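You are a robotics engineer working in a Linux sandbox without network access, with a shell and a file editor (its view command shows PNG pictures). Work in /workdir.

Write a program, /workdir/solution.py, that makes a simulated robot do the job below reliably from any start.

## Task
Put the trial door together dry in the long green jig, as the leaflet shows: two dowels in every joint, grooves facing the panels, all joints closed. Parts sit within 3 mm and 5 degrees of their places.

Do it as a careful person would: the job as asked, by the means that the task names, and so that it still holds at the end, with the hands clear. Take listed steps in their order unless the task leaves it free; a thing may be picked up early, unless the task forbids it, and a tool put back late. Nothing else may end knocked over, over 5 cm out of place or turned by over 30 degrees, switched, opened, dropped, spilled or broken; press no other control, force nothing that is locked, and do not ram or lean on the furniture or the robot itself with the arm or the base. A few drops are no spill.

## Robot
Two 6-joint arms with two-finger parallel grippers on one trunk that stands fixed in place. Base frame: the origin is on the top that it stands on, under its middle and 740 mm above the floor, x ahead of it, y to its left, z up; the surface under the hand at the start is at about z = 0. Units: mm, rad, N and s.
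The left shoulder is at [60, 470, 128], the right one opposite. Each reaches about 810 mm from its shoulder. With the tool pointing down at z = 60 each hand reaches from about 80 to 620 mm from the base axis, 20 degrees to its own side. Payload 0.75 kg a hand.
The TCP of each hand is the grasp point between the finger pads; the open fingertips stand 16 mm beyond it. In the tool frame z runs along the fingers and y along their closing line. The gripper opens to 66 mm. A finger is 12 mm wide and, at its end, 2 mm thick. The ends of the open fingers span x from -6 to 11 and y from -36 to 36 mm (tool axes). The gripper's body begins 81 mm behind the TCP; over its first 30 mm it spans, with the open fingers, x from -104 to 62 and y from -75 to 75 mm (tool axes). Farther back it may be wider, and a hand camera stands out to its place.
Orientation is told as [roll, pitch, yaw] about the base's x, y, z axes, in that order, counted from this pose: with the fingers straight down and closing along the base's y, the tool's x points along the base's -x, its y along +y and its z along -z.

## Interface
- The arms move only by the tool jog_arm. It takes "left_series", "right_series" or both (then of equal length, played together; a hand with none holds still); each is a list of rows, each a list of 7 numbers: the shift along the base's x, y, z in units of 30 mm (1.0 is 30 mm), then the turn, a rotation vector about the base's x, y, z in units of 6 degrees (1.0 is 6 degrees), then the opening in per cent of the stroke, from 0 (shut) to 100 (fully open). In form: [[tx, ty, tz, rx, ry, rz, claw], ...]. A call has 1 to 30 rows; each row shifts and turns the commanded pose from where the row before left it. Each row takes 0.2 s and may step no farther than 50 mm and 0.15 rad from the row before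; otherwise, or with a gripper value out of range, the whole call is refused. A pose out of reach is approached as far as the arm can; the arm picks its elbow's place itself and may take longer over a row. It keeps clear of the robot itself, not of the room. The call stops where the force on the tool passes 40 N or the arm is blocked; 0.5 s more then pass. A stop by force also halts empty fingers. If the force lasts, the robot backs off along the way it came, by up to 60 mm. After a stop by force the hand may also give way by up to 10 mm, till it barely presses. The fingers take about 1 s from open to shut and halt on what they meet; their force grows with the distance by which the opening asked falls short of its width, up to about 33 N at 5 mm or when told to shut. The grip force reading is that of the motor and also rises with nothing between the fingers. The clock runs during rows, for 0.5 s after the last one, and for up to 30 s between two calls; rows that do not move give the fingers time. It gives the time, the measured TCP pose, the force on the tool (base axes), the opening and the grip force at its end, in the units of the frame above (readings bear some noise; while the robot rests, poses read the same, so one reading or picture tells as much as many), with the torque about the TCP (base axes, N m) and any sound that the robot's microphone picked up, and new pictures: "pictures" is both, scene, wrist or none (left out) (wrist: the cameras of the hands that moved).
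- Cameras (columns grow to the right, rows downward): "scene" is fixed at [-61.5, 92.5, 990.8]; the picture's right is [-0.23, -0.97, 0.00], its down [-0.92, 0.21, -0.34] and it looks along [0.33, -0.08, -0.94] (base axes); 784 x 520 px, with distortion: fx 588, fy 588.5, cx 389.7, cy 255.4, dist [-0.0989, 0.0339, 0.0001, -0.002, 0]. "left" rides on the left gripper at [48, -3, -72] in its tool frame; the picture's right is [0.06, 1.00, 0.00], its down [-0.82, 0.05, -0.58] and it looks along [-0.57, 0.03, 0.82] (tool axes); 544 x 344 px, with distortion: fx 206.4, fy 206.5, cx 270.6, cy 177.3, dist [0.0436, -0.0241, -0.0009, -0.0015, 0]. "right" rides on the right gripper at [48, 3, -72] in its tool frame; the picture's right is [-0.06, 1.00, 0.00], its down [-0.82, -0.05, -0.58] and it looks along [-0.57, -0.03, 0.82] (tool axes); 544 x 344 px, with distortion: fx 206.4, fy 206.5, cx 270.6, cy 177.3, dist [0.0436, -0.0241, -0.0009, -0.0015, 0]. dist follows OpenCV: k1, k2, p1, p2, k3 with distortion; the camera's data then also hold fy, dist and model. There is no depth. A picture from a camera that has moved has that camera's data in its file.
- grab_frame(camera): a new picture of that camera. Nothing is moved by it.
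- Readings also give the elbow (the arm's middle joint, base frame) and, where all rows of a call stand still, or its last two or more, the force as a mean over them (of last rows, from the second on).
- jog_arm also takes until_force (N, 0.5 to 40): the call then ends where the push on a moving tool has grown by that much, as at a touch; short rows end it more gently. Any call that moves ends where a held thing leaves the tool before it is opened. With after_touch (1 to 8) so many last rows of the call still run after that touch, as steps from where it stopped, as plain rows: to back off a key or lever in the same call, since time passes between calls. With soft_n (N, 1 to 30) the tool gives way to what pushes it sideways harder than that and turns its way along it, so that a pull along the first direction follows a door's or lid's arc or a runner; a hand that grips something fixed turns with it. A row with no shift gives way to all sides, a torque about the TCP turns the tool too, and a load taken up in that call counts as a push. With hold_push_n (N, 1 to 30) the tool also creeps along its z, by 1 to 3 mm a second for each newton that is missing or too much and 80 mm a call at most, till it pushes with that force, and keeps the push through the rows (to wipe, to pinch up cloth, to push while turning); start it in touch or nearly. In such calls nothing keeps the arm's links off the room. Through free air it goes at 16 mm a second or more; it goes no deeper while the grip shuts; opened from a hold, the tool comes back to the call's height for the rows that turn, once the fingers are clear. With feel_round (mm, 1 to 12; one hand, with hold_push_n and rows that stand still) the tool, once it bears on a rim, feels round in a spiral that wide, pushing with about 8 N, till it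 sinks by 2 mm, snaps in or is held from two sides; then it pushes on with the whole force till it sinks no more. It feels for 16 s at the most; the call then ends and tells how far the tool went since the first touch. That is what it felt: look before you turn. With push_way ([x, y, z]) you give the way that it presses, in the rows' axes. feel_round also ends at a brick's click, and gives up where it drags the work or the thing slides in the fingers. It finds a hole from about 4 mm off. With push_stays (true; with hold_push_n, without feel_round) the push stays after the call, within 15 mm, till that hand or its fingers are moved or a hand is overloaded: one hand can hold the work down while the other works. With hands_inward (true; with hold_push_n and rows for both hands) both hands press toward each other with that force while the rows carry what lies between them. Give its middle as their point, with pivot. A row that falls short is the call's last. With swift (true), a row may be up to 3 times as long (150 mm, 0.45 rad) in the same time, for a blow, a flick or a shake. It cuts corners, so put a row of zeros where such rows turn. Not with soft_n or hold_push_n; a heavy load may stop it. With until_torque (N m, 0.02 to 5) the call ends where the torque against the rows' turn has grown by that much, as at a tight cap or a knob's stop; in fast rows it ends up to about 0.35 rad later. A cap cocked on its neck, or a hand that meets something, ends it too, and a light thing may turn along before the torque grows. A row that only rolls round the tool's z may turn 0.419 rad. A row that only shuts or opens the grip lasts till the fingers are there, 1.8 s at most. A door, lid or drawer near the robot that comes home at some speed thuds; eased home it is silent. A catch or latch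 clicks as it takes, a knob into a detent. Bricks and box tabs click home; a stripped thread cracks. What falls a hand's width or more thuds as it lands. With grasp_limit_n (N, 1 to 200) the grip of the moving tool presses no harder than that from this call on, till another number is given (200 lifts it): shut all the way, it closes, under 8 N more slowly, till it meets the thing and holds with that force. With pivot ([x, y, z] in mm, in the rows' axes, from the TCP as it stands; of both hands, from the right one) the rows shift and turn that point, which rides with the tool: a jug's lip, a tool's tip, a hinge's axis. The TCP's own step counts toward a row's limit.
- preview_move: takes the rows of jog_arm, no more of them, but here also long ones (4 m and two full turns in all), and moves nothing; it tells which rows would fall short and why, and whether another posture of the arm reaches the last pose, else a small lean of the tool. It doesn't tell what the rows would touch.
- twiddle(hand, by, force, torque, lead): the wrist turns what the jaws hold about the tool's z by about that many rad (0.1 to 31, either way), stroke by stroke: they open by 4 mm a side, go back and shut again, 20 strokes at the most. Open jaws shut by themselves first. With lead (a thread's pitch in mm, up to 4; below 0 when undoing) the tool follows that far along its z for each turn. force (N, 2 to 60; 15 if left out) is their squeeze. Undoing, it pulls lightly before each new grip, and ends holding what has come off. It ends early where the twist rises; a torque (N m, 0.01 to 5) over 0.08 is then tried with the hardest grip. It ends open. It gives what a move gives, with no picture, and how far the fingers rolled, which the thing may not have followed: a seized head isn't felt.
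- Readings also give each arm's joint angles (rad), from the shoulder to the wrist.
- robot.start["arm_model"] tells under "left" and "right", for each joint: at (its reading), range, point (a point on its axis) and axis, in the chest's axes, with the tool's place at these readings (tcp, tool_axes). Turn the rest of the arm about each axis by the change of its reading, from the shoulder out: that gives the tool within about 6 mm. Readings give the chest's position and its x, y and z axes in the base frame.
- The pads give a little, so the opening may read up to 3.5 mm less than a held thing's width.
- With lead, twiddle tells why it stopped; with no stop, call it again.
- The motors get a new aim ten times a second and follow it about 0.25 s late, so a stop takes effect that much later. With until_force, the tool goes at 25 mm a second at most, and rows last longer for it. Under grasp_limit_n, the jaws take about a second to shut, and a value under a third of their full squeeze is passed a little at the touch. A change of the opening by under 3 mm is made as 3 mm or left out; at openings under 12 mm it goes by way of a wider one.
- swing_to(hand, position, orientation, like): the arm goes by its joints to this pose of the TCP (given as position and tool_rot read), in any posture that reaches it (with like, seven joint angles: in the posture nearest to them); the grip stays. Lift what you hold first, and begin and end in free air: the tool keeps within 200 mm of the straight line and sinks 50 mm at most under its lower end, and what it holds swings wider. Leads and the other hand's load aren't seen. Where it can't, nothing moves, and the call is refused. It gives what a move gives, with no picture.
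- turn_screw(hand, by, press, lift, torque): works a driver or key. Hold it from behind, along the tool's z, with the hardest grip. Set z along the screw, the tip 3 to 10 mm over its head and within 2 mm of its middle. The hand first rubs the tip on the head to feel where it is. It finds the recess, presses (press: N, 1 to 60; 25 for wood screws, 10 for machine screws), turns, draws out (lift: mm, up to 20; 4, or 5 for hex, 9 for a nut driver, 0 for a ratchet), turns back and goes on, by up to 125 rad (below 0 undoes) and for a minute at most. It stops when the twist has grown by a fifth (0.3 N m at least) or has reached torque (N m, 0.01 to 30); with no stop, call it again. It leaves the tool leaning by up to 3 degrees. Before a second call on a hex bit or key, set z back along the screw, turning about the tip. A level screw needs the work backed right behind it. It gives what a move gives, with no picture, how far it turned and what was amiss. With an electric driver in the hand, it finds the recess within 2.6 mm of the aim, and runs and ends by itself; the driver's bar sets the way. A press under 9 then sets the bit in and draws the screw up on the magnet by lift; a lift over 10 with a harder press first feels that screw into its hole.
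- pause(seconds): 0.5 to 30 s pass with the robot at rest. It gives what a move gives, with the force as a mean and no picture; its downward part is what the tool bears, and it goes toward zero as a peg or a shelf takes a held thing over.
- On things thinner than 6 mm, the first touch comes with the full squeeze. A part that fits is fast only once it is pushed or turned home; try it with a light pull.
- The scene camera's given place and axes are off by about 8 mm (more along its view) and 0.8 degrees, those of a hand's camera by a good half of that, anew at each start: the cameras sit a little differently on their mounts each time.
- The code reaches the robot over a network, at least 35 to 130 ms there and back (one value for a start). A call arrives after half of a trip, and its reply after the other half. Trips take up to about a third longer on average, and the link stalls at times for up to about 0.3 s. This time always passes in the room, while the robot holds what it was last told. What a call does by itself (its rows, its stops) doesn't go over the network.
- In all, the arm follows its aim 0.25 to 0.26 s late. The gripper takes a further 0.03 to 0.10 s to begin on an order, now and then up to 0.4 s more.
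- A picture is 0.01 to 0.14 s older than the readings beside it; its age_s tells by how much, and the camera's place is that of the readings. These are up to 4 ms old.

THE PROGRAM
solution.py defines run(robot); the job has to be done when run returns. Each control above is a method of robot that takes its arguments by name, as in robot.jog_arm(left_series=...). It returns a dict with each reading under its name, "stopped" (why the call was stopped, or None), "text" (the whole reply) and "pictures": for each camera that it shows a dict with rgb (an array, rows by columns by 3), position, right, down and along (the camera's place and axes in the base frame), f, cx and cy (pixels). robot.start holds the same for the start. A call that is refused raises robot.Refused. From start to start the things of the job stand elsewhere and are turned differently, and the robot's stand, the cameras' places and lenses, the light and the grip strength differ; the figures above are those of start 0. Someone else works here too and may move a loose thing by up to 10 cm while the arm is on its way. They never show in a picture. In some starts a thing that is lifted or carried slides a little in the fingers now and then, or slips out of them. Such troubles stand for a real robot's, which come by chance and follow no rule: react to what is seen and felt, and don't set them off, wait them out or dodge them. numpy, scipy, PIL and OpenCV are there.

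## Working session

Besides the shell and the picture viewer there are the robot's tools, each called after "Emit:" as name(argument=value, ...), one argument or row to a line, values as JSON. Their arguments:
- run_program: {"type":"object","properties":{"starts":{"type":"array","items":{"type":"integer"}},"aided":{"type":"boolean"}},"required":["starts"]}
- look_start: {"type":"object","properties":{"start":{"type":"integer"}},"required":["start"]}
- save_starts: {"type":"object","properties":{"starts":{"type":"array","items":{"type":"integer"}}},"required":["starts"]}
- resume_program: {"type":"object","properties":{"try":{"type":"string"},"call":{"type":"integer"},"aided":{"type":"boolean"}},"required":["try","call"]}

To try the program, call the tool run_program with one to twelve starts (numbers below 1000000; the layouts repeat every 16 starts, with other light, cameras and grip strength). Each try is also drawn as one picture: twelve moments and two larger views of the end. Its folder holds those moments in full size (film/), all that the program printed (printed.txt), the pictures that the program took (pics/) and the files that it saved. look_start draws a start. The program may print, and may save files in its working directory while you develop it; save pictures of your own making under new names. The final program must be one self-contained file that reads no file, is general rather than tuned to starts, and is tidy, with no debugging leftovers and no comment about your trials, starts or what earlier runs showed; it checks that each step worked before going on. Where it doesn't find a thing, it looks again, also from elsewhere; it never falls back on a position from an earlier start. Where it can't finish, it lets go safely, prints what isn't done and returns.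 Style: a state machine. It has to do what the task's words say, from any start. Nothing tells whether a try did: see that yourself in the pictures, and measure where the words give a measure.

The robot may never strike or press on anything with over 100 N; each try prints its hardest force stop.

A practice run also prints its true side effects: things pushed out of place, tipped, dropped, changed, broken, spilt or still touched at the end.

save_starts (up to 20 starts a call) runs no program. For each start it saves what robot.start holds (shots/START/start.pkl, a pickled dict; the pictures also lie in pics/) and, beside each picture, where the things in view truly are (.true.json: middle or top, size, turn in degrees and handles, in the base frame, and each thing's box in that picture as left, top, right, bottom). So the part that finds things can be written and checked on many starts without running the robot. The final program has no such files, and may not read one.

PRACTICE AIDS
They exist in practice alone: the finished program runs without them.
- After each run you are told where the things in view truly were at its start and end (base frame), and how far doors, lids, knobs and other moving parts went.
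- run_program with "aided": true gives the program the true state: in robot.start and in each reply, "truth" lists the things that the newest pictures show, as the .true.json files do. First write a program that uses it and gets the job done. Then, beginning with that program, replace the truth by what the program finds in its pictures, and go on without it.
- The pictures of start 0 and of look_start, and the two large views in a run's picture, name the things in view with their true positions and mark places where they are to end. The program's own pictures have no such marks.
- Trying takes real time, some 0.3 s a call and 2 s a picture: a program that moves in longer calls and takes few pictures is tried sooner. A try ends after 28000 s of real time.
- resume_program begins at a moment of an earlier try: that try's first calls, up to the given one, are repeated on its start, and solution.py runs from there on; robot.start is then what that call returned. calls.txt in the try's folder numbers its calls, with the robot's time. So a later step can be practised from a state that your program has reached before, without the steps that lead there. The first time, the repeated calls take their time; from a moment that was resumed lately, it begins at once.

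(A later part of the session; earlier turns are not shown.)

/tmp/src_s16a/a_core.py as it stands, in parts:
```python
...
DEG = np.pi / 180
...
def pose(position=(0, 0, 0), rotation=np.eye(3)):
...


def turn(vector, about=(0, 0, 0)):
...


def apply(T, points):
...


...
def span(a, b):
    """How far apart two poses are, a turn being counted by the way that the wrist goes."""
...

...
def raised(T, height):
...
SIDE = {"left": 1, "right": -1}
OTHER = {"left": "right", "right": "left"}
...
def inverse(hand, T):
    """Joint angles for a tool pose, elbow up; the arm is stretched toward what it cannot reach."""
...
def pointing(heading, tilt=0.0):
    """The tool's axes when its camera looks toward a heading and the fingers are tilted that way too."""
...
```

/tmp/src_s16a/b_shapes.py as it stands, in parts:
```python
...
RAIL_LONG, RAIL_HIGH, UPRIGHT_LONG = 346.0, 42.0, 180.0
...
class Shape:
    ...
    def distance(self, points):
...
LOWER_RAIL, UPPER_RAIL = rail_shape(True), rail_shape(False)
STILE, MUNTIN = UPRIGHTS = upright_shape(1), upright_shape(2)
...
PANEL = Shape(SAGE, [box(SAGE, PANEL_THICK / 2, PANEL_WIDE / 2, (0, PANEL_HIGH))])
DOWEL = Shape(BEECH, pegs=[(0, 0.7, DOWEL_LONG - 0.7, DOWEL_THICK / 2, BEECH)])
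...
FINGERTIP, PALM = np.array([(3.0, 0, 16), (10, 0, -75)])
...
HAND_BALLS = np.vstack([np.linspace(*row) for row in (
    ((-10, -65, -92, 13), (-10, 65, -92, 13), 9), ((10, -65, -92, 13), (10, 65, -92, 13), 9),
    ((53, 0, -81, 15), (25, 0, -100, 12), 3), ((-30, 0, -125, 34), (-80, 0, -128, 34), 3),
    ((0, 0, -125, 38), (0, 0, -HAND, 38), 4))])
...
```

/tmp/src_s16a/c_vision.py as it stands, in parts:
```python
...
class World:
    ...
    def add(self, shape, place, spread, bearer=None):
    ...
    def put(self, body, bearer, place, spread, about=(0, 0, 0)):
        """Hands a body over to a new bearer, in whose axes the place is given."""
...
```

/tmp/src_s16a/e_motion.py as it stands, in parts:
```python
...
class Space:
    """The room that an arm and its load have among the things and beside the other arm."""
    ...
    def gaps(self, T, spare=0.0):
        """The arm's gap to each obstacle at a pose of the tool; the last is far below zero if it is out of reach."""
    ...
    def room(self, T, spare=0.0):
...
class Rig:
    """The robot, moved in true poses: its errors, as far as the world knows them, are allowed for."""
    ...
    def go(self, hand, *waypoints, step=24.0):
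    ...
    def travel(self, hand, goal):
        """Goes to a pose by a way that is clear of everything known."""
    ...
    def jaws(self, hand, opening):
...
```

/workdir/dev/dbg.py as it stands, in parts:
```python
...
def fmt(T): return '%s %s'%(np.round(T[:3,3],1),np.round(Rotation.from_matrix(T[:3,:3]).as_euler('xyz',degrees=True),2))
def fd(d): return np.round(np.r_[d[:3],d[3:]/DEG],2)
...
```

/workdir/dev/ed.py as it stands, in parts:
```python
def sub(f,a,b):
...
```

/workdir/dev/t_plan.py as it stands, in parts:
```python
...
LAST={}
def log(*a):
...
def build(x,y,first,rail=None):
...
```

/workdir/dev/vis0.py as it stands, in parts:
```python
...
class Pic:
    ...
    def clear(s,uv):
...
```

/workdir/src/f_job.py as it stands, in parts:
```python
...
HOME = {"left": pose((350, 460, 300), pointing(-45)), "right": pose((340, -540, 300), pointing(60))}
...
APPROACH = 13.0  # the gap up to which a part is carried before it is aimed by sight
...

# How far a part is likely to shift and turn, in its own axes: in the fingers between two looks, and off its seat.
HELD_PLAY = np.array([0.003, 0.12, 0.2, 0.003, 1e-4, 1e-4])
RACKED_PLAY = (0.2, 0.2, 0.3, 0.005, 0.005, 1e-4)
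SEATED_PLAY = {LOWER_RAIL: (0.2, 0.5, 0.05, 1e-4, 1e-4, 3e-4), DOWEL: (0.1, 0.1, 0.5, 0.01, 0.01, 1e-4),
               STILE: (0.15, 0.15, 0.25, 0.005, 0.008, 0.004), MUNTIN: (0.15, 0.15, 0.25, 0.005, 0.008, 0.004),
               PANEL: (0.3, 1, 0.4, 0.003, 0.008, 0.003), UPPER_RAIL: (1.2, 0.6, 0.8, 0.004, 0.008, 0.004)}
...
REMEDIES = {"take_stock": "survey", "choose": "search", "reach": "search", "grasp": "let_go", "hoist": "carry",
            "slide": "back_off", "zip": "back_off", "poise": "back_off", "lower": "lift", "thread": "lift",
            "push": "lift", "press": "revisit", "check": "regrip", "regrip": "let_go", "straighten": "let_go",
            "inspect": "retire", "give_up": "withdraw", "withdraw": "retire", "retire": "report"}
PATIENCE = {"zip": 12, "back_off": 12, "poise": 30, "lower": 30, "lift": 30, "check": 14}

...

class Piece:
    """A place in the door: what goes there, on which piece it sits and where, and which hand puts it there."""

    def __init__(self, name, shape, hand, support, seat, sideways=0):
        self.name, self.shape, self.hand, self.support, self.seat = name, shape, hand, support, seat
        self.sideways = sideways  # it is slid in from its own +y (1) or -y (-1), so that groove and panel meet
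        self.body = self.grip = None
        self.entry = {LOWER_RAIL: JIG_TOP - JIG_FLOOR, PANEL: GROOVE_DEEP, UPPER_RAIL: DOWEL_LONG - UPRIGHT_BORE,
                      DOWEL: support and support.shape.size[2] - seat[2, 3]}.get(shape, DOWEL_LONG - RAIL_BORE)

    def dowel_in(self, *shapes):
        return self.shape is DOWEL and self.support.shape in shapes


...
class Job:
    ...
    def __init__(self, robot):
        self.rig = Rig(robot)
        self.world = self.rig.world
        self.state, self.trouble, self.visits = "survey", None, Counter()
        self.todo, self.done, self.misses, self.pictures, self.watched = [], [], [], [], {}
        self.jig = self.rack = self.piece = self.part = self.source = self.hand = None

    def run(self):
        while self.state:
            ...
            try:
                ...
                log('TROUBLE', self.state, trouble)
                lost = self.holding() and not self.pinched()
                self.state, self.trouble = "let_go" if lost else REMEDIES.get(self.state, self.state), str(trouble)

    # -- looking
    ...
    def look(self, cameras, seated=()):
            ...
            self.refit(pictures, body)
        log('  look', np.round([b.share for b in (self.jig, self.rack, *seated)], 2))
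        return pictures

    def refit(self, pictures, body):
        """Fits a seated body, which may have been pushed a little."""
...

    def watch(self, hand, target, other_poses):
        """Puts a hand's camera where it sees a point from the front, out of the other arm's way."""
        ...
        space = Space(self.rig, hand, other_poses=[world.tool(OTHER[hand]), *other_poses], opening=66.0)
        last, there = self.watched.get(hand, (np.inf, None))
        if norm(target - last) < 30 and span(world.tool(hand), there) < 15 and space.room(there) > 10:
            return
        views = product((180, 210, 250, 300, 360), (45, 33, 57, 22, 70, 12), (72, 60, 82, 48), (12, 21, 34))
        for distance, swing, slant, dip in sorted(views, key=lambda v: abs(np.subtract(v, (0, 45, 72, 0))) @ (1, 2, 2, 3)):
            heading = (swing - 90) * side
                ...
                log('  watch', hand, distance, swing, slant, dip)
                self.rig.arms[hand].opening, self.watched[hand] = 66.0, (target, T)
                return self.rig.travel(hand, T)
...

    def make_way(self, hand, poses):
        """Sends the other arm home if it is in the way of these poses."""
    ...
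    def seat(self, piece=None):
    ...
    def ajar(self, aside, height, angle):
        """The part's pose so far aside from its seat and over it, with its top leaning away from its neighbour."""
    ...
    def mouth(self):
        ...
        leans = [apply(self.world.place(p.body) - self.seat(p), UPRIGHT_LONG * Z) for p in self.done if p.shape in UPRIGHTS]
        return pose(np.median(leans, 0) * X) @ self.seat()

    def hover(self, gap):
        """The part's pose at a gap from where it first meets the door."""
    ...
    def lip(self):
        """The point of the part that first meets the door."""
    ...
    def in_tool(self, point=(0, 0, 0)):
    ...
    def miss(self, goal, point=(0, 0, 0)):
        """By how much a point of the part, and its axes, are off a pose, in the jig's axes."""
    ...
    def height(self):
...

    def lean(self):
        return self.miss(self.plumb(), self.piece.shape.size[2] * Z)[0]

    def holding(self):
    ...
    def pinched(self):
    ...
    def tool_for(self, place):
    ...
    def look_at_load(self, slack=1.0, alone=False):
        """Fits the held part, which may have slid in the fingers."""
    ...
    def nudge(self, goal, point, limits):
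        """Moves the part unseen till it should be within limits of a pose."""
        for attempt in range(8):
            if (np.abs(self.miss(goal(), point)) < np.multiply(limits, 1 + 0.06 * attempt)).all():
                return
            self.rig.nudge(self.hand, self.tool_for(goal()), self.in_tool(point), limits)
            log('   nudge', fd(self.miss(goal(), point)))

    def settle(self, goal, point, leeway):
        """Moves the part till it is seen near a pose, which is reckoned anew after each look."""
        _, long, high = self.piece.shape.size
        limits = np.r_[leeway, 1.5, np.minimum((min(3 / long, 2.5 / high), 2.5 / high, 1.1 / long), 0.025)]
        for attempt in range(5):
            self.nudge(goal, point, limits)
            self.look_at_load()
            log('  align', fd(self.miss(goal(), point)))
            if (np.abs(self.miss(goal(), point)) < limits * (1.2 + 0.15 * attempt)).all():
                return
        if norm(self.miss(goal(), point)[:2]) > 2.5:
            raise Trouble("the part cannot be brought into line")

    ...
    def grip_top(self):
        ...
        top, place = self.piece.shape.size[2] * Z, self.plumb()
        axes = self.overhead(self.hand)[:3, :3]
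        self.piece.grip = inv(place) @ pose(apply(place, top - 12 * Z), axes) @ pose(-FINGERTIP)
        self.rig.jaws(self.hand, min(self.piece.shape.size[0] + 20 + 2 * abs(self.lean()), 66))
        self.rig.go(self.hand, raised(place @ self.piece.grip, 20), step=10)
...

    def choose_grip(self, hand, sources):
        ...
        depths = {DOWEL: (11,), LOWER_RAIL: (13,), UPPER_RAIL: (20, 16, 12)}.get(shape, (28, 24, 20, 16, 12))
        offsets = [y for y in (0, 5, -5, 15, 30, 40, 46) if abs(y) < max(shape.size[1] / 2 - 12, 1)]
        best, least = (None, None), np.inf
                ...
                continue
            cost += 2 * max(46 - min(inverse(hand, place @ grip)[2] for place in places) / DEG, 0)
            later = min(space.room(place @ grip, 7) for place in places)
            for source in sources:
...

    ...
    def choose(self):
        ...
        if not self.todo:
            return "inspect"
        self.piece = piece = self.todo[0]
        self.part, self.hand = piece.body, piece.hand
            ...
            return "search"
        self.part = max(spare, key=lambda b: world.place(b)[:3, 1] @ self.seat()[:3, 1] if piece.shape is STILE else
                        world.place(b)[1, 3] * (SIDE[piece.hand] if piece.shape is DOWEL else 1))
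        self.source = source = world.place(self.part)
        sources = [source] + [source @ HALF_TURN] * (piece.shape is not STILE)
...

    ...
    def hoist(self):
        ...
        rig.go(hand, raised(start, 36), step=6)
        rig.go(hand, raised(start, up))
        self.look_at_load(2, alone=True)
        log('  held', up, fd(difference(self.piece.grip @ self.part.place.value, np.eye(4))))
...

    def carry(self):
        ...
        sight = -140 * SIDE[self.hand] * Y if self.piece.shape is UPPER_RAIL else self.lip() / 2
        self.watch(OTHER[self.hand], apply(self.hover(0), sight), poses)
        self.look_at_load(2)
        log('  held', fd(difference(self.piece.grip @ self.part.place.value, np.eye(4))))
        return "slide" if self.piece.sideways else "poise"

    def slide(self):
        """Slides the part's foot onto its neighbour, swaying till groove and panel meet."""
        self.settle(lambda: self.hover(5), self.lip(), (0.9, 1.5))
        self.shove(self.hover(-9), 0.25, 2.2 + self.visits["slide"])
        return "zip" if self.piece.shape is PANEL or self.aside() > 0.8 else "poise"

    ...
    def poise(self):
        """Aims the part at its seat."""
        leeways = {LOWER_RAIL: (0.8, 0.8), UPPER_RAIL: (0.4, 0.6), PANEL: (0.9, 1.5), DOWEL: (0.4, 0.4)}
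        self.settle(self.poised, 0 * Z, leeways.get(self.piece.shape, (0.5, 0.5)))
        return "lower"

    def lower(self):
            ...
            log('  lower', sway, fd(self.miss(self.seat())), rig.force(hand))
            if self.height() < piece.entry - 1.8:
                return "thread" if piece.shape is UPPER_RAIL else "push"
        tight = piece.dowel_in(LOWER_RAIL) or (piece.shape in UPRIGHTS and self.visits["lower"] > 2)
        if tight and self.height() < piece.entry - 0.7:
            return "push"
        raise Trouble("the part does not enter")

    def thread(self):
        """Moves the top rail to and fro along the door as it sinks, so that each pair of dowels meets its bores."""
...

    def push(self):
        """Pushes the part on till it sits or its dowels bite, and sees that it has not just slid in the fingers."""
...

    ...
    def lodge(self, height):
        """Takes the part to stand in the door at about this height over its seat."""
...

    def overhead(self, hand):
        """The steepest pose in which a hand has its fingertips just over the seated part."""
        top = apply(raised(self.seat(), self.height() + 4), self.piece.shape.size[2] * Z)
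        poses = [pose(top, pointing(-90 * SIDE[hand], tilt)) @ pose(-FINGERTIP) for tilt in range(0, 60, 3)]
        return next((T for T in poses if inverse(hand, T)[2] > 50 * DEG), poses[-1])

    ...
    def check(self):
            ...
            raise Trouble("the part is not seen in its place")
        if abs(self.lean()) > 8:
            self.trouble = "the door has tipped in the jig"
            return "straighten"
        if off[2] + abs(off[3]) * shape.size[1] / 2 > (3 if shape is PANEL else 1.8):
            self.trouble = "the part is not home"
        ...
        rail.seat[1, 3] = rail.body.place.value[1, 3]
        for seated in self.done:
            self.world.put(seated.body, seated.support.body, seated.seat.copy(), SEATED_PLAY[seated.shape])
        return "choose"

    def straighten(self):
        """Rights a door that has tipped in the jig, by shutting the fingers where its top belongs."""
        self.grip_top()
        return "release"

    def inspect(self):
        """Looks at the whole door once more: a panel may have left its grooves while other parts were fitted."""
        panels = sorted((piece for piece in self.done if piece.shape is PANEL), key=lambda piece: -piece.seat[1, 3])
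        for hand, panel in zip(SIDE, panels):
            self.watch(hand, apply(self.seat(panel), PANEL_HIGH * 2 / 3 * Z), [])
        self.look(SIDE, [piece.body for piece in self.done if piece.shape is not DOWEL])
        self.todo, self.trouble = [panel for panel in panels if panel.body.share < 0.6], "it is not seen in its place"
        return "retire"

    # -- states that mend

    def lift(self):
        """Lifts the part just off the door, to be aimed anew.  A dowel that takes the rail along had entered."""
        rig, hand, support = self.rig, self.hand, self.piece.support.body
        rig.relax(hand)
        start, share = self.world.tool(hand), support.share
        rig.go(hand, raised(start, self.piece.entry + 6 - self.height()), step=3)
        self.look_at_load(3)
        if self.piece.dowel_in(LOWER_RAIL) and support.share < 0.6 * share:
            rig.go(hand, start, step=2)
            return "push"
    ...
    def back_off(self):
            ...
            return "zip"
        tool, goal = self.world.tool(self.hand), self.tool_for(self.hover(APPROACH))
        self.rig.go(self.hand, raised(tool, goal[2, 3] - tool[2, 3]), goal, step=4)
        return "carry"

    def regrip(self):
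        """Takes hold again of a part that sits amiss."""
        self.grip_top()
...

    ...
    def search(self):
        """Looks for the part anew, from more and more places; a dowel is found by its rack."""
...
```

```bash
cd /workdir && cat dev/ed.py && cat > /tmp/e1.py <<'EOF'
exec(open('/workdir/dev/ed.py').read())
F='f_job'
import os
P='/workdir/src/f_job.py'
s=open(P).read()
def rep(a,b):
    global s
    assert s.count(a)==1,(s.count(a),a)
    s=s.replace(a,b)
def cut(a,b,new=''):
    global s
    assert s.count(a)==1,(s.count(a),a)
    i=s.index(a); j=s.index(b,i)
    s=s[:i]+new+s[j:]
rep('''            "slide": "back_off", "zip": "back_off", "poise": "back_off", "lower": "lift", "thread": "lift",
            "push": "lift", "press": "revisit", "check": "regrip", "regrip": "let_go", "straighten": "let_go",
            "inspect": "retire", "give_up": "withdraw", "withdraw": "retire", "retire": "report"}
''','''            "slide": "back_off", "zip": "back_off", "poise": "back_off", "lower": "lift", "push": "lift",
            "press": "revisit", "check": "regrip", "regrip": "let_go"}
ENDINGS = {"give_up": "withdraw", "withdraw": "retire", "retire": "report"}
''')
rep('''class Piece:
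''','''class Tipped(Trouble):
    """The door leans on the side of the jig's slot."""


class Piece:
''')
rep('''                lost = self.holding() and not self.pinched()
                self.state, self.trouble = "let_go" if lost else REMEDIES.get(self.state, self.state), str(trouble)
''','''                self.state, self.trouble = ENDINGS.get(self.state) or self.remedy(trouble), str(trouble)

    def remedy(self, trouble):
        if self.holding() and not self.pinched():
            return "let_go"
        return "straighten" if isinstance(trouble, Tipped) else REMEDIES.get(self.state, self.state)
''')
rep('self.part = self.source = self.hand = None','self.part = self.source = self.hoisted = self.hand = None')
rep('''        log('  look', np.round([b.share for b in (self.jig, self.rack, *seated)], 2))
''','''        log('  look', np.round([b.share for b in (self.jig, self.rack, *seated)], 2))
        if seated and abs(self.lean()) > 16:
            raise Tipped("the door has tipped in the jig")
''')
rep('def watch(self, hand, target, other_poses):','def watch(self, hand, target, other_poses, swings=(45, 33, 57, 22, 70, 12)):')
rep('''        last, there = self.watched.get(hand, (np.inf, None))
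        if norm(target - last) < 30 and span(world.tool(hand), there) < 15 and space.room(there) > 10:
            return
        views = product((180, 210, 250, 300, 360), (45, 33, 57, 22, 70, 12), (72, 60, 82, 48), (12, 21, 34))
''','''        last, there = self.watched.get((hand, swings), (np.inf, None))
        if norm(target - last) < 30 and span(world.tool(hand), there) < 15 and space.room(there) > 10:
            return
        views = product((180, 210, 250, 300, 360), swings, (72, 60, 82, 48), (12, 21, 34))
''')
rep('self.watched[hand] = 66.0','self.watched[hand, swings] = 66.0')
rep('return pose(np.median(leans, 0) * X) @ self.seat()','return pose(np.median(leans, 0) * (1, 1, 0)) @ self.seat()')
rep('''    def lean(self):
        return self.miss(self.plumb(), self.piece.shape.size[2] * Z)[0]
''','''    def standing(self):
        """The pieces that stand on the bottom rail, but for the dowels."""
        return [p for p in (*self.done, self.piece)
                if p.shape not in (LOWER_RAIL, DOWEL) and p.body and p.body.bearer not in SIDE]

    def lean(self):
        """How far the door's top has been seen off the jig's middle."""
        tops = [apply(self.world.place(p.body), p.shape.size[2] * Z) for p in self.standing() if p.body.share > 0.6]
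        return max((apply(inv(self.world.place(self.jig)), top)[0] for top in tops), key=abs, default=0.0)

    def assume_seated(self, tilt=0.0):
        """Takes the finished pieces to be on their seats, in a door that is tilted by so much."""
        for piece in self.done:
            place = piece.seat @ turn(tilt * (piece.shape is LOWER_RAIL) * Y)
            self.world.put(piece.body, piece.support.body, place, SEATED_PLAY[piece.shape])
''')
rep('''        """Moves the part unseen till it should be within limits of a pose."""
        for attempt in range(8):
            if (np.abs(self.miss(goal(), point)) < np.multiply(limits, 1 + 0.06 * attempt)).all():
                return
            self.rig.nudge(self.hand, self.tool_for(goal()), self.in_tool(point), limits)
            log('   nudge', fd(self.miss(goal(), point)))
''','''        """Moves the part unseen till it should be within limits of a pose.  Tells whether it has stuck."""
        stalls = 0
        for attempt in range(8):
            if stalls == 2 or (np.abs(self.miss(goal(), point)) < np.multiply(limits, 1 + 0.06 * attempt)).all():
                break
            before = self.world.place(self.part)
            self.rig.nudge(self.hand, self.tool_for(goal()), self.in_tool(point), limits)
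            stalls = stalls + 1 if norm(self.miss(before, point) / limits) < 0.15 else 0
            log('   nudge', fd(self.miss(goal(), point)))
        return stalls == 2
''')
rep('''        limits = np.r_[leeway, 1.5, np.minimum((min(3 / long, 2.5 / high), 2.5 / high, 1.1 / long), 0.025)]
        for attempt in range(5):
            self.nudge(goal, point, limits)
            self.look_at_load()
            log('  align', fd(self.miss(goal(), point)))
            if (np.abs(self.miss(goal(), point)) < limits * (1.2 + 0.15 * attempt)).all():
                return
''','''        limits = np.r_[leeway, np.minimum((min(3 / long, 2.5 / high), 2.5 / high, 1.1 / long), 0.025)]
        for attempt in range(5):
            stuck = self.nudge(goal, point, limits)
            self.look_at_load()
            log('  align', fd(self.miss(goal(), point)))
            if (np.abs(self.miss(goal(), point)) < limits * (1.2 + 0.15 * attempt)).all():
                return
            if stuck and attempt:
                break
''')
rep('''        axes = self.overhead(self.hand)[:3, :3]
''','''        axes, lean = self.overhead(self.hand)[:3, :3], self.miss(place, top)[0]
''')
rep('20 + 2 * abs(self.lean()), 66))','20 + 2 * abs(lean), 66))')
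rep('''            return "inspect"
''','''            return "retire"
''')
rep('''        self.part = max(spare, key=lambda b: world.place(b)[:3, 1] @ self.seat()[:3, 1] if piece.shape is STILE else
                        world.place(b)[1, 3] * (SIDE[piece.hand] if piece.shape is DOWEL else 1))
''','''        column = 1 if piece.shape is STILE else 3  # a stile is chosen by its groove's way, the rest by their side
        self.part = max(spare, key=lambda body: world.place(body)[1, column] * self.seat()[1, column])
''')
rep('''        rig.go(hand, raised(start, up))
''','''        self.hoisted = raised(start, up)
        rig.go(hand, self.hoisted)
''')
rep('''        self.watch(OTHER[self.hand], apply(self.hover(0), sight), poses)
        self.look_at_load(2)
''','''        self.watch(OTHER[self.hand], apply(self.hover(0), sight), poses)
        self.look_at_load(2)
        if self.piece.shape is UPPER_RAIL:  # its place along the door shows well only from straight ahead
            self.watch(OTHER[self.hand], apply(self.hover(0), sight), poses, (90, 80))
            self.look_at_load()
''')
rep('self.lip(), (0.9, 1.5))','self.lip(), (0.9, 1.5, 1.5))')
rep('0.25, 2.2 + self.visits["slide"])','0.25, 1.6 + self.visits["slide"])')
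rep('''        leeways = {LOWER_RAIL: (0.8, 0.8), UPPER_RAIL: (0.4, 0.6), PANEL: (0.9, 1.5), DOWEL: (0.4, 0.4)}
        self.settle(self.poised, 0 * Z, leeways.get(self.piece.shape, (0.5, 0.5)))
''','''        self.settle(self.poised, 0 * Z, LEEWAYS[self.piece.shape])
''')
rep('''
# How far a part is likely''','''LEEWAYS = {LOWER_RAIL: (0.8, 0.8, 1.5), DOWEL: (0.4, 0.4, 1.5), STILE: (0.5, 0.5, 1.5), MUNTIN: (0.5, 0.5, 1.5),
           PANEL: (0.9, 1.5, 3), UPPER_RAIL: (0.4, 0.4, 1.5)}  # within which a part is aimed before it is lowered

# How far a part is likely''')
rep('''            if self.height() < piece.entry - 1.8:
                return "thread" if piece.shape is UPPER_RAIL else "push"
''','''            if self.height() < piece.entry - (0.7 if piece.shape is PANEL else 1.8):
                return "push"
''')
rep('''        if tight and self.height() < piece.entry - 0.7:
''','''        if piece.shape is PANEL or (tight and self.height() < piece.entry - 0.7):
''')
cut('    def thread(self):','    def push(self):')
rep('''    def overhead(self, hand):
        """The steepest pose in which a hand has its fingertips just over the seated part."""
        top = apply(raised(self.seat(), self.height() + 4), self.piece.shape.size[2] * Z)
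''','''    def overhead(self, hand, piece=None):
        """The steepest pose in which a hand has its fingertips just over a piece in the door."""
        piece = piece or self.piece
        top = apply(self.seat(piece), (piece.shape.size[2] + 4 + self.height() * (piece is self.piece)) * Z)
''')
rep('''        if abs(self.lean()) > 8:
            self.trouble = "the door has tipped in the jig"
            return "straighten"
''','')
rep('''        for seated in self.done:
            self.world.put(seated.body, seated.support.body, seated.seat.copy(), SEATED_PLAY[seated.shape])
''','''        self.assume_seated()
''')
cut('    def straighten(self):','    # -- states that mend')
rep('''    def regrip(self):
''','''    def straighten(self):
        """Rights a door that has tipped: a free hand reaches over its top, and shuts where that belongs."""
        rig, hand = self.rig, OTHER[self.hand] if self.holding() else self.hand
        piece = max(self.standing(), key=lambda piece: piece.seat[2, 3] * 2 + piece.seat[1, 3] * SIDE[hand])
        plumb, lean = self.overhead(hand, piece), self.lean()
        tipped = pose(0.8 * lean * X) @ plumb
        if self.holding():
            self.draw_back()
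        elif self.piece.body:
            self.lodge(self.height())
        self.assume_seated(lean / (RAIL_HIGH + UPRIGHT_LONG))
        if self.holding():
            rig.travel(self.hand, self.hoisted)
        self.make_way(hand, [raised(T, up) for T in (tipped, plumb) for up in (30, -22)])
        rig.arms[hand].opening = 66.0
        rig.travel(hand, raised(tipped, 30))
        rig.go(hand, raised(tipped, -22), raised(plumb, -22), step=3)
        self.assume_seated()
        for opening in (piece.shape.size[0] + 2, 66.0):
            rig.jaws(hand, opening)
        rig.go(hand, raised(plumb, 30), step=10)
        return "carry" if self.holding() else "revisit"

    def regrip(self):
''')
rep('''        tool, goal = self.world.tool(self.hand), self.tool_for(self.hover(APPROACH))
        self.rig.go(self.hand, raised(tool, goal[2, 3] - tool[2, 3]), goal, step=4)
        return "carry"
''','''        self.draw_back()
        return "carry"

    def draw_back(self):
        tool, goal = self.world.tool(self.hand), self.tool_for(self.hover(APPROACH))
        self.rig.go(self.hand, raised(tool, goal[2, 3] - tool[2, 3]), goal, step=4)
''')
open(P,'w').write(s)
EOF
python3 /tmp/e1.py && cat dev/t_plan.py
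```

```text
def sub(f,a,b):
    f='/workdir/src/'+f; s=open(f).read(); assert s.count(a)==1,(f,a,s.count(a)); open(f,'w').write(s.replace(a,b))
def between(f,a,b,new):
    """replace from the start of a up to the start of b"""
    f='/workdir/src/'+f; s=open(f).read(); assert s.count(a)==1,(f,a,s.count(a)); i=s.index(a); j=s.index(b,i+1) if b else len(s); open(f,'w').write(s[:i]+new+s[j:])
"""t_plan.py x y [first piece]: kinematic dry run of the whole job, with no vision"""
exec(open('/workdir/dev/dbg.py').read())
LAST={}
def log(*a):
    if a[0].strip() in ('grip','watch'): LAST[a[0].strip()+' '+a[1]]=' '.join(map(str,a[2:]))
    if a[0].strip()=='touch': LAST['touch '+a[1]]=str(a[2])
def save(*a): pass
peek=save
note=lambda a,b:b
wider=lambda a,b,c:c
class Fake:
    Refused=KeyError
    def __init__(s):
        s.T=dict(HOME); s.open={h:66. for h in SIDE}; s.t=0; s.job=None
        d=pickle.load(open('/workdir/shots/0/start.pkl','rb')); s.start=d
    def reply(s):
        r=dict(time_s=s.t,stopped=None,text='')
        for h in SIDE:
            T=s.T[h]; r[h+'_position']=T[:3,3]; r[h+'_tool_rot']=Rotation.from_matrix(T[:3,:3]@TOOL_DOWN).as_euler('xyz')
            r[h+'_joint angles']=np.insert(inverse(h,T),2,0); r[h+'_ft_force']=np.zeros(3); r[h+'_gripper_force']=0
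            j=s.job; w=s.open[h]
            if j and j.part and (j.state in('grasp','straighten','clasp') or j.part.bearer==h): w=max(w,j.part.shape.size[0]-1)
            r[h+'_grip_width']=w
        return r
    def jog_arm(s,**k):
        for h in SIDE:
            for row in k.get(h+'_series',[]):
                assert norm(row[:3])*30<50 and norm(row[3:6])*6*DEG<0.15,row
                s.T[h]=pose(s.T[h][:3,3]+np.array(row[:3])*30,rot(np.array(row[3:6])*6*DEG)@s.T[h][:3,:3]); s.open[h]=row[6]*.66; s.t+=.2; LAST['elbow']=min('%03d %s %s %s'%(inverse(h,s.T[h])[2]/DEG,h,s.job.state,s.T[h][:3,3].round()),LAST.get('elbow','999'))
        s.t+=.5
        if 'hold_push_n' in k: s.T[s.job.hand]=raised(s.T[s.job.hand],-s.job.height())
        return s.reply()
    def swing_to(s,hand,position,orientation,like):
        s.T[hand]=pose(position,Rotation.from_euler('xyz',orientation).as_matrix()@TOOL_DOWN); return s.reply()
Arm.lead=lambda s,q,w:np.zeros(6); Job.look=lambda *a,**k:[]; track=lambda *a,**k:1.0
_sw=Rig.stroke
def stroke(s,h,path,point,sway=(),force=0,**k):
    j=s.robot.job
    if force and j.state!='lower' and (j.state=='press' or j.piece.shape not in (DOWEL,UPPER_RAIL)): path=s.line(h,[raised(s.world.tool(h),-j.height()*(.3 if j.piece.shape in UPRIGHTS else 1) if j.state!='press' else apply(j.seat(),j.piece.shape.size[2]*Z)[2]-apply(s.world.tool(h),point)[2])])
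    return _sw(s,h,path,point,sway)
Rig.stroke=stroke
def build(x,y,first,rail=None):
    f=Fake(); j=Job(f); f.job=j; w=j.world; j.rig.take(f.reply()); [j.rig.relax(h) for h in SIDE]; J=pose((x,y,0)); Q=turn(Z*np.pi/2)
    add=lambda s,p,R=np.eye(4):w.add(s,J@pose(p)@R,UNSURE)
    j.jig=add(JIG,(0,0,0)); j.rack=add(RACK,(-100,0,0)); add(LOWER_RAIL,*(rail or((46,248,6),Q))); add(UPPER_RAIL,(46,-248,6),Q)
    add(STILE,(-55,336,6),HALF_TURN); add(MUNTIN,(20,336,6)); add(STILE,(95,336,6)); add(PANEL,(30,-317,6),Q); add(PANEL,(30,-374,6),Q)
    for yy,*_ in FULL_RACK.pegs: w.add(DOWEL,pose((0,yy,RACK_FLOOR)),UNSURE,j.rack)
    jig=Piece('jig',JIG,None,None,np.eye(4)); jig.body=j.jig; j.todo=leaflet(jig,y); j.state='choose'
    return f,j
if __name__=='__main__':
  f,j=build(float(sys.argv[1]),float(sys.argv[2]),sys.argv[3]); t0=time.time()
  while j.state:
    st=j.state; j.visits[st]+=1
    try: j.state=getattr(j,st)()
    except Trouble as e: print('TROUBLE',st,j.piece.name,e,LAST); raise
    if st=='check': print('%-28s t=%4.0f cpu=%3.0f'%(j.piece.name,f.t,time.time()-t0),'; '.join(k+' '+v for k,v in LAST.items()),flush=True); LAST.clear()
```

```bash
cd /workdir && cat > /tmp/e2.py <<'EOF'
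exec(open('/workdir/dev/ed.py').read())
f='f_job.py'
sub(f,'key=lambda piece: piece.seat[2, 3] * 2 + piece.seat[1, 3] * SIDE[hand])','key=lambda piece: (piece.shape is UPPER_RAIL, piece.seat[1, 3] * SIDE[hand]))')
sub(f,'self.part = self.source = self.hoisted = self.hand = None','self.part = self.source = self.hand = None')
sub(f,'''        self.todo, self.done, self.misses, self.pictures, self.watched = [], [], [], [], {}
''','''        self.todo, self.done, self.misses, self.pictures = [], [], [], []
        self.watched, self.hoisted = {}, dict(HOME)
''')
sub(f,'''        self.hoisted = raised(start, up)
        rig.go(hand, self.hoisted)
''','''        self.hoisted[hand] = raised(start, up)
        rig.go(hand, self.hoisted[hand])
''')
sub(f,'rig.travel(self.hand, self.hoisted)','rig.travel(self.hand, self.hoisted[self.hand])')
EOF
python3 /tmp/e2.py; cat > dev/t_tip.py <<'EOF'
"""t_tip.py x y lean: dry run in which the door tips once at each piece"""
__name__='x'; exec(open('/workdir/dev/t_plan.py').read())
f,j=build(float(sys.argv[1]),float(sys.argv[2]),0); t0=time.time(); L=float(sys.argv[3])
_go=Rig.go
def go(s,hand,*w,**k):
    if j.state=='straighten':
        sp=Space(s,hand,5.0,[p.body for p in j.done+[j.piece] if p.body] if k.get('step') else [])
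        for T in w[-1:]:
            g=sp.gaps(T); LAST['room']=min('%04d %s #%d/%d'%(g.min()+1000,hand,g.argmin(),len(g)),LAST.get('room','9999'))
    return _go(s,hand,*w,**k)
Rig.go=go
seen=set()
while j.state:
    st=j.state; j.visits[st]+=1
    if st in('poise','check') and j.standing() and (st,id(j.piece)) not in seen:
        seen.add((st,id(j.piece))); LAST.clear(); j.lean=lambda:L; j.state='straighten'
        try: j.state=j.straighten()
        except Trouble as e: print('TROUBLE',e); raise
        del j.lean
        print('%-26s %s cpu=%3.0f'%(j.piece.name,st,time.time()-t0),'; '.join(k+' '+v for k,v in LAST.items()),flush=True); continue
    j.state=getattr(j,st)()
EOF
(timeout 280 python3 dev/t_plan.py 324 -3 x > /tmp/p0.txt 2>&1 &  timeout 280 python3 dev/t_plan.py 324 47 x > /tmp/p1.txt 2>&1; wait; timeout 200 python3 dev/t_plan.py 320 99 x > /tmp/p2.txt 2>&1); for i in 0 1 2; do grep -v '^dowel' /tmp/p$i.txt | cut -c1-220; echo; done
```

```text
bottom rail                  t=  53 cpu=  3 grip left 13 -5 0 4.4 49; elbow 049 left carry [324. -10.  95.]; watch right 180 57 72 12
right stile                  t= 525 cpu=  9 grip left 28 0 54 37.7 47; elbow 047 left carry [ 324. -144.  251.]; watch right 180 45 48 12
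right stile                  t= 578 cpu=  9 elbow 053 left press [ 332. -109.  266.]; watch left 180 45 72 12; touch right 3.0
right panel                  t= 671 cpu= 11 grip right 28 0 12 28.2 49; elbow 048 right carry [324. -52. 260.]; watch left 180 45 72 12
muntin                       t= 755 cpu= 14 grip left 28 0 18 17.5 61; elbow 053 left release [324.  18. 259.]; watch right 180 57 72 12
muntin                       t= 783 cpu= 14 elbow 049 left press [323.  -2. 272.]; touch left 8.0
left panel                   t= 874 cpu= 18 grip right 12 0 45 6.2 42; elbow 041 right carry [324.  92. 274.]; watch left 180 45 72 12
left stile                   t= 964 cpu= 20 grip left 28 0 0 14.3 79; elbow 064 right reach [336.  40. 268.]; watch right 180 45 82 12
left stile                   t= 992 cpu= 20 elbow 066 left press [322. 148. 270.]; touch left 3.0
top rail                     t=1548 cpu= 28 grip right 20 0 27 13.5 49; elbow 048 right carry [324.  -8. 299.]; watch left 180 12 72 12; watch right 180 45 72 12
top rail                     t=1665 cpu= 28 elbow 081 left press [324. 156. 217.]; touch both (array([-0.02,  0.02,  0.09]), array([0., 0., 0.])); watch right 180 45 72 12; watch left 180 12 72 12
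The door is together.

bottom rail                  t=  51 cpu=  1 grip left 13 -5 0 4.4 69; elbow 068 left carry [324.  39.  94.]; watch right 180 57 72 12
left stile                   t= 523 cpu=  8 grip left 28 0 0 39.4 80; elbow 078 right carry [308.  80. 129.]; watch right 180 45 72 12
left stile                   t= 551 cpu=  8 elbow 077 left press [322. 198. 270.]; touch left 3.0
left panel                   t= 637 cpu= 12 grip right 28 0 48 20.3 65; elbow 051 right zip [323. 113. 257.]; watch left 180 70 72 12
muntin                       t= 728 cpu= 13 grip left 28 0 18 11.9 50; elbow 049 left carry [324.  22. 250.]; watch right 180 45 72 12
muntin                       t= 756 cpu= 13 elbow 048 left press [323.  44. 271.]; touch left 8.0
right panel                  t= 842 cpu= 15 grip right 28 0 15 49.7 64; elbow 049 left reach [329.  53. 273.]; watch left 180 57 72 12
right stile                  t= 933 cpu= 17 grip left 12 5 48 5.8 38; elbow 037 left carry [ 324. -118.  263.]; watch right 180 45 60 12
right stile                  t= 989 cpu= 18 elbow 049 right press [ 324. -102.  279.]; watch left 180 45 72 12; touch right 3.0
top rail                     t=1528 cpu= 26 grip right 20 0 36 13.2 47; elbow 046 right carry [324.  40. 298.]; watch left 180 22 72 12; watch right 180 45 72 12
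top rail                     t=1646 cpu= 26 elbow 071 right press [ 324. -112.  217.]; touch both (array([-0.02, -0.01,  0.  ]), array([0., 0., 0.])); watch right 180 45 72 12; watch left 180 22 72 12
The door is together.

bottom rail                  t=  51 cpu=  2 grip left 13 -5 0 4.4 84; elbow 083 left carry [320.  91.  94.]; watch right 180 57 72 12
left stile                   t= 527 cpu= 10 grip left 28 0 0 39.4 89; elbow 059 right carry [262. 189. 134.]; watch right 180 45 72 12
left stile                   t= 555 cpu= 10 elbow 086 left press [318. 250. 270.]; touch left 3.0
left panel                   t= 632 cpu= 13 grip right 28 0 60 20.0 64; elbow 049 right zip [320. 163. 255.]; watch left 210 22 60 12
muntin                       t= 720 cpu= 14 grip left 28 0 3 14.4 47; elbow 047 left carry [320.  70. 249.]; watch right 180 45 72 12
muntin                       t= 748 cpu= 14 elbow 053 left press [319.  98. 270.]; touch left 3.0
right panel                  t= 833 cpu= 17 grip right 28 0 24 51.5 62; elbow 049 right zip [319.  19. 260.]; watch left 180 57 72 12
right stile                  t= 927 cpu= 19 grip left 28 0 36 11.1 42; elbow 042 left carry [320. -73. 249.]; watch right 180 45 72 12
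right stile                  t= 983 cpu= 20 elbow 043 right press [320. -53. 280.]; watch left 180 45 72 12; touch right 7.7
top rail                     t=1520 cpu= 27 grip right 20 15 42 13.4 44; elbow 042 right reach [320. -62. 286.]; watch left 180 33 72 12; watch right 180 45 72 12
top rail                     t=1639 cpu= 28 elbow 057 right press [320. -60. 217.]; touch both (array([0.02, 0.01, 0.  ]), array([0., 0., 0.])); watch right 180 45 72 12; watch left 180 33 72 12
The door is together.
```

```bash
cd /workdir && for s in 61 63 64 66 68 74; do awk '/CHECKPOINT choose left panel/{on=1} /CHECKPOINT choose muntin/{on=1} on&&/  grip/{g=$0} /CHECKPOINT reach left panel/{print FILENAME,g; on=0}' runs/053_start$s/log.txt; done; cat > /tmp/t3.py <<'EOF'
__name__='x'; exec(open('/workdir/dev/t_plan.py').read())
f,j=build(324,-3,0)
while not (j.state=='reach' and j.piece.name=='left panel'):
    j.visits[j.state]+=1; j.state=getattr(j,j.state)()
self=j; hand='right'; shape=PANEL; side=-1
places = self.hover(APPROACH), *(self.ajar(0, up, 0) for up in (0, 36))
space = Space(self.rig, hand, 5.0, [self.part], [HOME[OTHER[hand]]], shape.size[0] + 16)
names=['fix%d'%i for i in range(5)]+['%s@%d'%(b.shape.size[1:].astype(int),j.world.place(b)[1,3]) for b in j.world.bodies if b is not j.part]+['arm','floor','reach']
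print(fmt(j.source))
for depth,offset,tilt in product((12,20),(0,15,30,46),(30,36,42,45,48,54)):
    grip = pose((0, offset * side, shape.size[2] - depth), pointing(-90 * side, tilt)) @ pose(-FINGERTIP)
    own=(shape.distance(apply(grip, HAND_BALLS[:, :3])) - HAND_BALLS[:, 3]).min()
    e=min(inverse(hand, place @ grip)[2] for place in places) / DEG
    g=np.min([space.gaps(place @ grip, 7) for place in places],0); h=np.min([space.gaps(raised(j.source @ grip, up), 4) for up in (0, 25, 50)],0)
    print(depth,offset,tilt,'own %.0f elbow %.0f door %.0f %s source %.0f %s'%(own,e,g.min(),names[g.argmin()],h.min(),names[h.argmin()]))
EOF
timeout 280 python3 /tmp/t3.py
```

```text
runs/053_start61/log.txt [549]   grip right 12 5 45 6.2 42
runs/053_start63/log.txt [556]   grip right 12 0 45 6.2 43
runs/053_start64/log.txt [594]   grip right 12 5 45 6.2 43
runs/053_start66/log.txt [491]   grip right 24 5 39 4.9 40
runs/053_start68/log.txt [583]   grip right 12 0 45 6.2 42
runs/053_start74/log.txt [502]   grip right 12 0 45 6.2 43
[ 354. -320.    6.] [  0.   0. -90.]
12 0 30 own 42 elbow 11 door -1000 reach source 63 floor
12 0 36 own 38 elbow 11 door -1000 reach source 63 floor
12 0 42 own 36 elbow 33 door 12 [118 189]@-79 source 63 floor
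12 0 45 own 35 elbow 42 door 6 [118 189]@-79 source 63 floor
12 0 48 own 34 elbow 48 door 1 [118 189]@-79 source 63 floor
12 0 54 own 34 elbow 58 door -10 [118 189]@-79 source 63 floor
12 15 30 own 52 elbow 11 door -1000 reach source 63 floor
12 15 36 own 50 elbow 19 door -1000 reach source 63 floor
12 15 42 own 49 elbow 42 door 12 [118 189]@-79 source 63 floor
12 15 45 own 49 elbow 48 door 6 [118 189]@-79 source 63 floor
12 15 48 own 49 elbow 54 door 1 [118 189]@-79 source 63 floor
12 15 54 own 49 elbow 63 door -10 [118 189]@-79 source 63 floor
12 30 30 own 63 elbow 11 door -1000 reach source 63 floor
12 30 36 own 63 elbow 34 door 9 [ 42 180]@-3 source 63 floor
12 30 42 own 63 elbow 49 door 7 [ 42 180]@-3 source 63 floor
12 30 45 own 63 elbow 54 door 6 [118 189]@-79 source 63 floor
12 30 48 own 63 elbow 59 door 1 [118 189]@-79 source 63 floor
12 30 54 own 64 elbow 67 door -10 [118 189]@-79 source 63 floor
12 46 30 own 77 elbow 22 door -1000 reach source 63 floor
12 46 36 own 77 elbow 43 door 4 [ 42 180]@-3 source 63 floor
12 46 42 own 78 elbow 55 door 3 [ 42 180]@-3 source 63 floor
12 46 45 own 78 elbow 59 door 3 [ 42 180]@-3 source 63 floor
12 46 48 own 78 elbow 64 door 1 [118 189]@-79 source 63 floor
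12 46 54 own 78 elbow 72 door -10 [118 189]@-79 source 63 floor
20 0 30 own 36 elbow 11 door -1000 reach source 63 floor
20 0 36 own 33 elbow 11 door -1000 reach source 63 floor
20 0 42 own 32 elbow 37 door 4 [118 189]@-79 source 63 floor
20 0 45 own 32 elbow 45 door -2 [118 189]@-79 source 63 floor
20 0 48 own 32 elbow 51 door -7 [118 189]@-79 source 63 floor
20 0 54 own 34 elbow 60 door -17 [118 189]@-79 source 63 floor
20 15 30 own 47 elbow 11 door -1000 reach source 63 floor
20 15 36 own 46 elbow 27 door -1000 reach source 63 floor
20 15 42 own 46 elbow 45 door 4 [118 189]@-79 source 63 floor
20 15 45 own 46 elbow 51 door -2 [118 189]@-79 source 63 floor
20 15 48 own 47 elbow 56 door -7 [118 189]@-79 source 63 floor
20 15 54 own 48 elbow 65 door -17 [118 189]@-79 source 63 floor
20 30 30 own 59 elbow 11 door -1000 reach source 63 floor
20 30 36 own 59 elbow 38 door 6 [ 42 180]@-3 source 63 floor
20 30 42 own 60 elbow 51 door 4 [118 189]@-79 source 63 floor
20 30 45 own 60 elbow 56 door -2 [118 189]@-79 source 63 floor
20 30 48 own 60 elbow 61 door -7 [118 189]@-79 source 63 floor
20 30 54 own 60 elbow 69 door -18 [118 189]@-79 source 63 floor
20 46 30 own 71 elbow 29 door -1000 reach source 63 floor
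20 46 36 own 72 elbow 46 door 4 [ 42 180]@-3 source 63 floor
20 46 42 own 72 elbow 57 door 3 [ 42 180]@-3 source 63 floor
20 46 45 own 72 elbow 61 door -2 [118 189]@-79 source 63 floor
20 46 48 own 72 elbow 66 door -7 [118 189]@-79 source 63 floor
20 46 54 own 73 elbow 73 door -17 [118 189]@-79 source 63 floor
```

```bash
cd /workdir && cat > /tmp/h.py <<'EOF'
import re,glob,collections
import numpy as np
rows=collections.defaultdict(list)
for d in sorted(glob.glob('/workdir/runs/04[15]_*')+glob.glob('/workdir/runs/053_*')+glob.glob('/workdir/runs/03[5-9]_*')):
    try: L=open(d+'/log.txt').read().split('\n')
    except: continue
    name=None; first=True
    for l in L:
        m=re.search(r'CHECKPOINT hoist (.*) t=',l)
        if m: name=m.group(1); first=True
        m=re.search(r'  held \[(.*)\]',l)
        if m and name and first and 'dowel' not in name:
            v=[float(x) for x in m.group(1).split()]; first=False
            rows[name.split()[-1] if 'rail' not in name else name].append((d[-11:],name,v))
for k,r in rows.items():
    print(k,len(r),'big:',['%s %s %.0f° %.0f/%.0fmm'%(a,n[0],v[3],v[1],v[2]) for a,n,v in r if abs(v[3])>2 or abs(v[2])>2.5])
EOF
python3 /tmp/h.py; dev/lq 053_start66 491 600 | cut -c1-150
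```

```text
top rail 22 big: ['037_start27 t -0° -0/3mm', '053_start65 t -1° 5/-5mm', '053_start71 t -1° -2/5mm']
bottom rail 35 big: ['041_start37 b -0° 0/-3mm', '041_start47 b -0° 0/-3mm', '045_start48 b 2° -2/-3mm', '045_start50 b 1° -3/4mm', '045_start52 b 1° -7/-6mm', '045_start53 b 1° -2/3mm', '045_start56 b 1° -5/-4mm', '045_start57 b 1° -5/-7mm', '053_start62 b 1° -5/3mm', '053_start63 b 1° -4/-8mm', '053_start64 b 2° -3/-5mm', '053_start66 b 1° -4/4mm', '053_start67 b 2° -1/-6mm', '053_start68 b 1° -3/-8mm', '053_start69 b 2° -1/-7mm', '053_start71 b -0° 1/-4mm']
stile 64 big: ['041_start33 r 0° 0/-11mm', '045_start51 l -0° -1/-13mm', '053_start63 l 0° 2/-23mm', '053_start65 l -1° -2/-3mm', '053_start71 r -0° 1/-5mm', '053_start74 l 1° 2/-5mm']
panel 64 big: ['041_start33 r -2° -0/-9mm', '041_start34 r 1° -6/8mm', '041_start34 l -1° -14/5mm', '041_start37 r 2° 9/3mm', '041_start39 r 0° 0/3mm', '041_start44 l -0° -3/3mm', '045_start49 r -0° -9/9mm', '045_start50 l -1° -11/4mm', '045_start51 l 0° -7/5mm', '045_start53 r 1° -4/5mm', '045_start57 l -0° -0/-6mm', '053_start62 r 1° 4/3mm', '053_start70 r 1° -4/6mm', '053_start71 l 1° 3/-3mm', '053_start71 r 0° 4/3mm', '053_start74 r 1° -5/7mm', '053_start74 l -0° 0/-4mm']
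muntin 33 big: ['041_start33 m 1° 2/-3mm']
[491] RESULT muntin [ 0.32 -0.12 0.14 0.03 0.09 0.01] 0.72 0.5
[502] ## hoist left panel t=1214
[505] held 55 [-0.01 2.15 -0.28 0.67 0.01 -0. ]
[512] held [-0.21 0.12 0.06 0.12 0.08 -0.01]
[515] align [-1.12 0.07 -0.96 -0.63 0.43 0. ]
[520] align [-0.18 0.31 -1.02 -0.36 0.31 -0.1 ]
[523] slid blind [-0.54 -2.22 35.85 -3.22 0.03 -0.14] [ 8.74 14.89 5.06]
[525] slid [-0.2 2.48 33.86 -1.56 -0.01 -0.05] aside 2.5 6.5
[525] ## zip left panel t=1267
[526] slid blind [-1.22 -3. 36.01 -1.1 0.19 0.07] [-1.84 -1.45 -5.42]
[528] slid [-1.39 3.32 34.32 1.01 0.21 0.12] aside 3.3 0.7
[529] slid blind [-0.06 0.99 35.47 -1. 0.09 -0.16] [-4.88 -8.18 -5.54]
[531] slid [-0.56 4.11 34.4 0.31 0.13 -0.08] aside 4.1 3.3
[532] slid blind [-0.09 3.49 33.33 -1.01 0.17 0.02] [3.11 5.02 3.92]
[534] slid [-0.03 4.81 32.06 -0.28 0.17 0.07] aside 4.8 5.5
[534] TROUBLE zip the panel does not find the groove
[534] ## back_off left panel t=1290
[539] wider 118.0 25 0.71
[539] held [-2.43 15.29 2.54 7.18 0.75 -0.08]
[548] wider 118.0 5 0.75
[548] align [-3.26 -2.17 -3.31 -0.17 -0.01 0.36]
[556] wider 42.0 25 0.29
[556] wider 118.0 5 0.61
[556] align [-2.9 4.04 -1.7 2.14 -0.24 0.23]
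[566] wider 42.0 25 0.58
[566] wider 118.0 5 0.52
[566] align [-3.8 2.72 -6.34 2.83 -0.29 0.33]
[576] wider 42.0 25 0.34
[576] wider 118.0 25 0.68
[576] align [-4.23 16.42 -9.85 9.49 -0.69 0.03]
[586] wider 118.0 25 0.61
[586] align [ -3.91 5.53 -19.26 8.55 -2.65 0.8 ]
[586] TROUBLE slide the part cannot be brought into line
[586] ## back_off left panel t=1389
[591] wider 42.0 5 0.34
[591] wider 118.0 25 0.21
[591] held [-1.25 61.08 22.81 23.92 0.39 -0.08]
```

```bash
cd /workdir && cat > /tmp/e3.py <<'EOF'
exec(open('/workdir/dev/ed.py').read())
f='f_job.py'
sub(f,'offsets = [y for y in (0, 5, -5, 15, 30, 40, 46) if abs(y) < max(shape.size[1] / 2 - 12, 1)]','offsets = [y for y in (0, 5, -5, 9, 15, 22, 30, 40, 46) if abs(y) < max(shape.size[1] / 2 - 11, 1)]')
sub(f,'''            cost += 2 * max(46 - min(inverse(hand, place @ grip)[2] for place in places) / DEG, 0)
''','''            bend = min(inverse(hand, place @ grip)[2] for place in places) / DEG
            cost += max(4 * (50 - bend) if self.piece.sideways else 2 * (46 - bend), 0)
''')
EOF
python3 /tmp/e3.py; (timeout 280 python3 dev/t_plan.py 324 -3 x > /tmp/p0.txt 2>&1 &  timeout 280 python3 dev/t_plan.py 324 47 x > /tmp/p1.txt 2>&1; wait; timeout 200 python3 dev/t_plan.py 320 99 x > /tmp/p2.txt 2>&1 & timeout 200 python3 dev/t_plan.py 314 2 x > /tmp/p3.txt 2>&1; wait); for i in 0 1 2 3; do grep -v '^dowel' /tmp/p$i.txt | grep grip | cut -c1-150; echo; done
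```

```text
bottom rail                  t=  53 cpu=  3 grip left 13 -5 0 4.4 49; elbow 049 left carry [324. -10.  95.]; watch right 180 57 72 12
right stile                  t= 525 cpu=  9 grip left 28 0 54 37.7 47; elbow 047 left carry [ 324. -144.  251.]; watch right 180 45 48 12
right panel                  t= 672 cpu= 11 grip right 28 0 15 27.9 53; elbow 053 right carry [324. -53. 260.]; watch left 180 45 72 12
muntin                       t= 756 cpu= 14 grip left 28 0 21 17.6 65; elbow 057 left release [324.  24. 267.]; watch right 180 57 72 12
left panel                   t= 875 cpu= 19 grip right 12 15 45 6.2 48; elbow 048 right carry [324.  77. 275.]; watch left 180 45 72 12
left stile                   t= 964 cpu= 21 grip left 28 0 0 14.3 79; elbow 068 right carry [336.  26. 268.]; watch right 180 45 82 12
top rail                     t=1548 cpu= 29 grip right 20 0 27 13.5 49; elbow 048 right carry [324.  -8. 299.]; watch left 180 12 72 12; watch right 1

bottom rail                  t=  51 cpu=  1 grip left 13 -5 0 4.4 69; elbow 068 left carry [324.  39.  94.]; watch right 180 57 72 12
left stile                   t= 523 cpu=  8 grip left 28 0 0 39.4 80; elbow 078 right carry [308.  80. 129.]; watch right 180 45 72 12
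left panel                   t= 634 cpu= 12 grip right 28 0 51 20.1 68; elbow 056 right zip [323. 113. 257.]; watch left 180 70 72 12
muntin                       t= 725 cpu= 13 grip left 28 0 18 11.9 50; elbow 049 left carry [324.  22. 250.]; watch right 180 45 72 12
right panel                  t= 839 cpu= 15 grip right 28 0 15 49.7 64; elbow 049 left reach [329.  53. 273.]; watch left 180 57 72 12
right stile                  t= 931 cpu= 17 grip left 12 9 51 0.2 47; elbow 046 left carry [ 324. -113.  263.]; watch right 180 45 60 12
top rail                     t=1527 cpu= 26 grip right 20 0 36 13.2 47; elbow 046 right carry [324.  40. 298.]; watch left 180 22 72 12; watch right 1

bottom rail                  t=  51 cpu=  2 grip left 13 -5 0 4.4 84; elbow 083 left carry [320.  91.  94.]; watch right 180 57 72 12
left stile                   t= 527 cpu= 10 grip left 28 0 0 39.4 89; elbow 059 right carry [262. 189. 134.]; watch right 180 45 72 12
left panel                   t= 629 cpu= 14 grip right 28 5 60 20.3 65; elbow 052 right zip [319. 158. 255.]; watch left 210 22 60 12
muntin                       t= 717 cpu= 15 grip left 28 0 6 13.8 52; elbow 051 left carry [320.  70. 250.]; watch right 180 45 72 12
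right panel                  t= 829 cpu= 17 grip right 28 0 27 51.7 66; elbow 054 left reach [326. 116. 275.]; watch left 180 57 72 12
right stile                  t= 923 cpu= 20 grip left 28 0 39 3.6 49; elbow 047 left carry [336. -64. 259.]; watch right 180 45 72 12
top rail                     t=1513 cpu= 29 grip right 20 9 42 9.0 41; elbow 039 right carry [ 456. -117.  239.]; watch left 180 33 72 12; watch right

bottom rail                  t=  53 cpu=  3 grip left 13 -5 0 4.4 54; elbow 053 left carry [314.  -6.  94.]; watch right 180 57 72 12
right stile                  t= 541 cpu= 11 grip left 28 0 51 37.6 47; elbow 046 left carry [ 314. -139.  251.]; watch right 180 45 48 12
right panel                  t= 687 cpu= 14 grip right 28 0 15 27.9 54; elbow 053 right carry [314. -48. 260.]; watch left 180 45 72 12
muntin                       t= 771 cpu= 16 grip left 28 0 18 17.5 65; elbow 057 left release [314.  23. 259.]; watch right 180 57 72 12
left panel                   t= 891 cpu= 22 grip right 12 15 45 6.2 49; elbow 048 right carry [312.  91. 323.]; watch left 180 45 72 12
left stile                   t= 967 cpu= 23 grip left 28 0 15 17.4 93; elbow 069 right carry [316.  39. 258.]; watch right 180 45 82 12
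top rail                     t=1550 cpu= 30 grip right 20 0 27 13.5 49; elbow 049 right carry [314.  -3. 299.]; watch left 180 12 72 12; watch right 1
```

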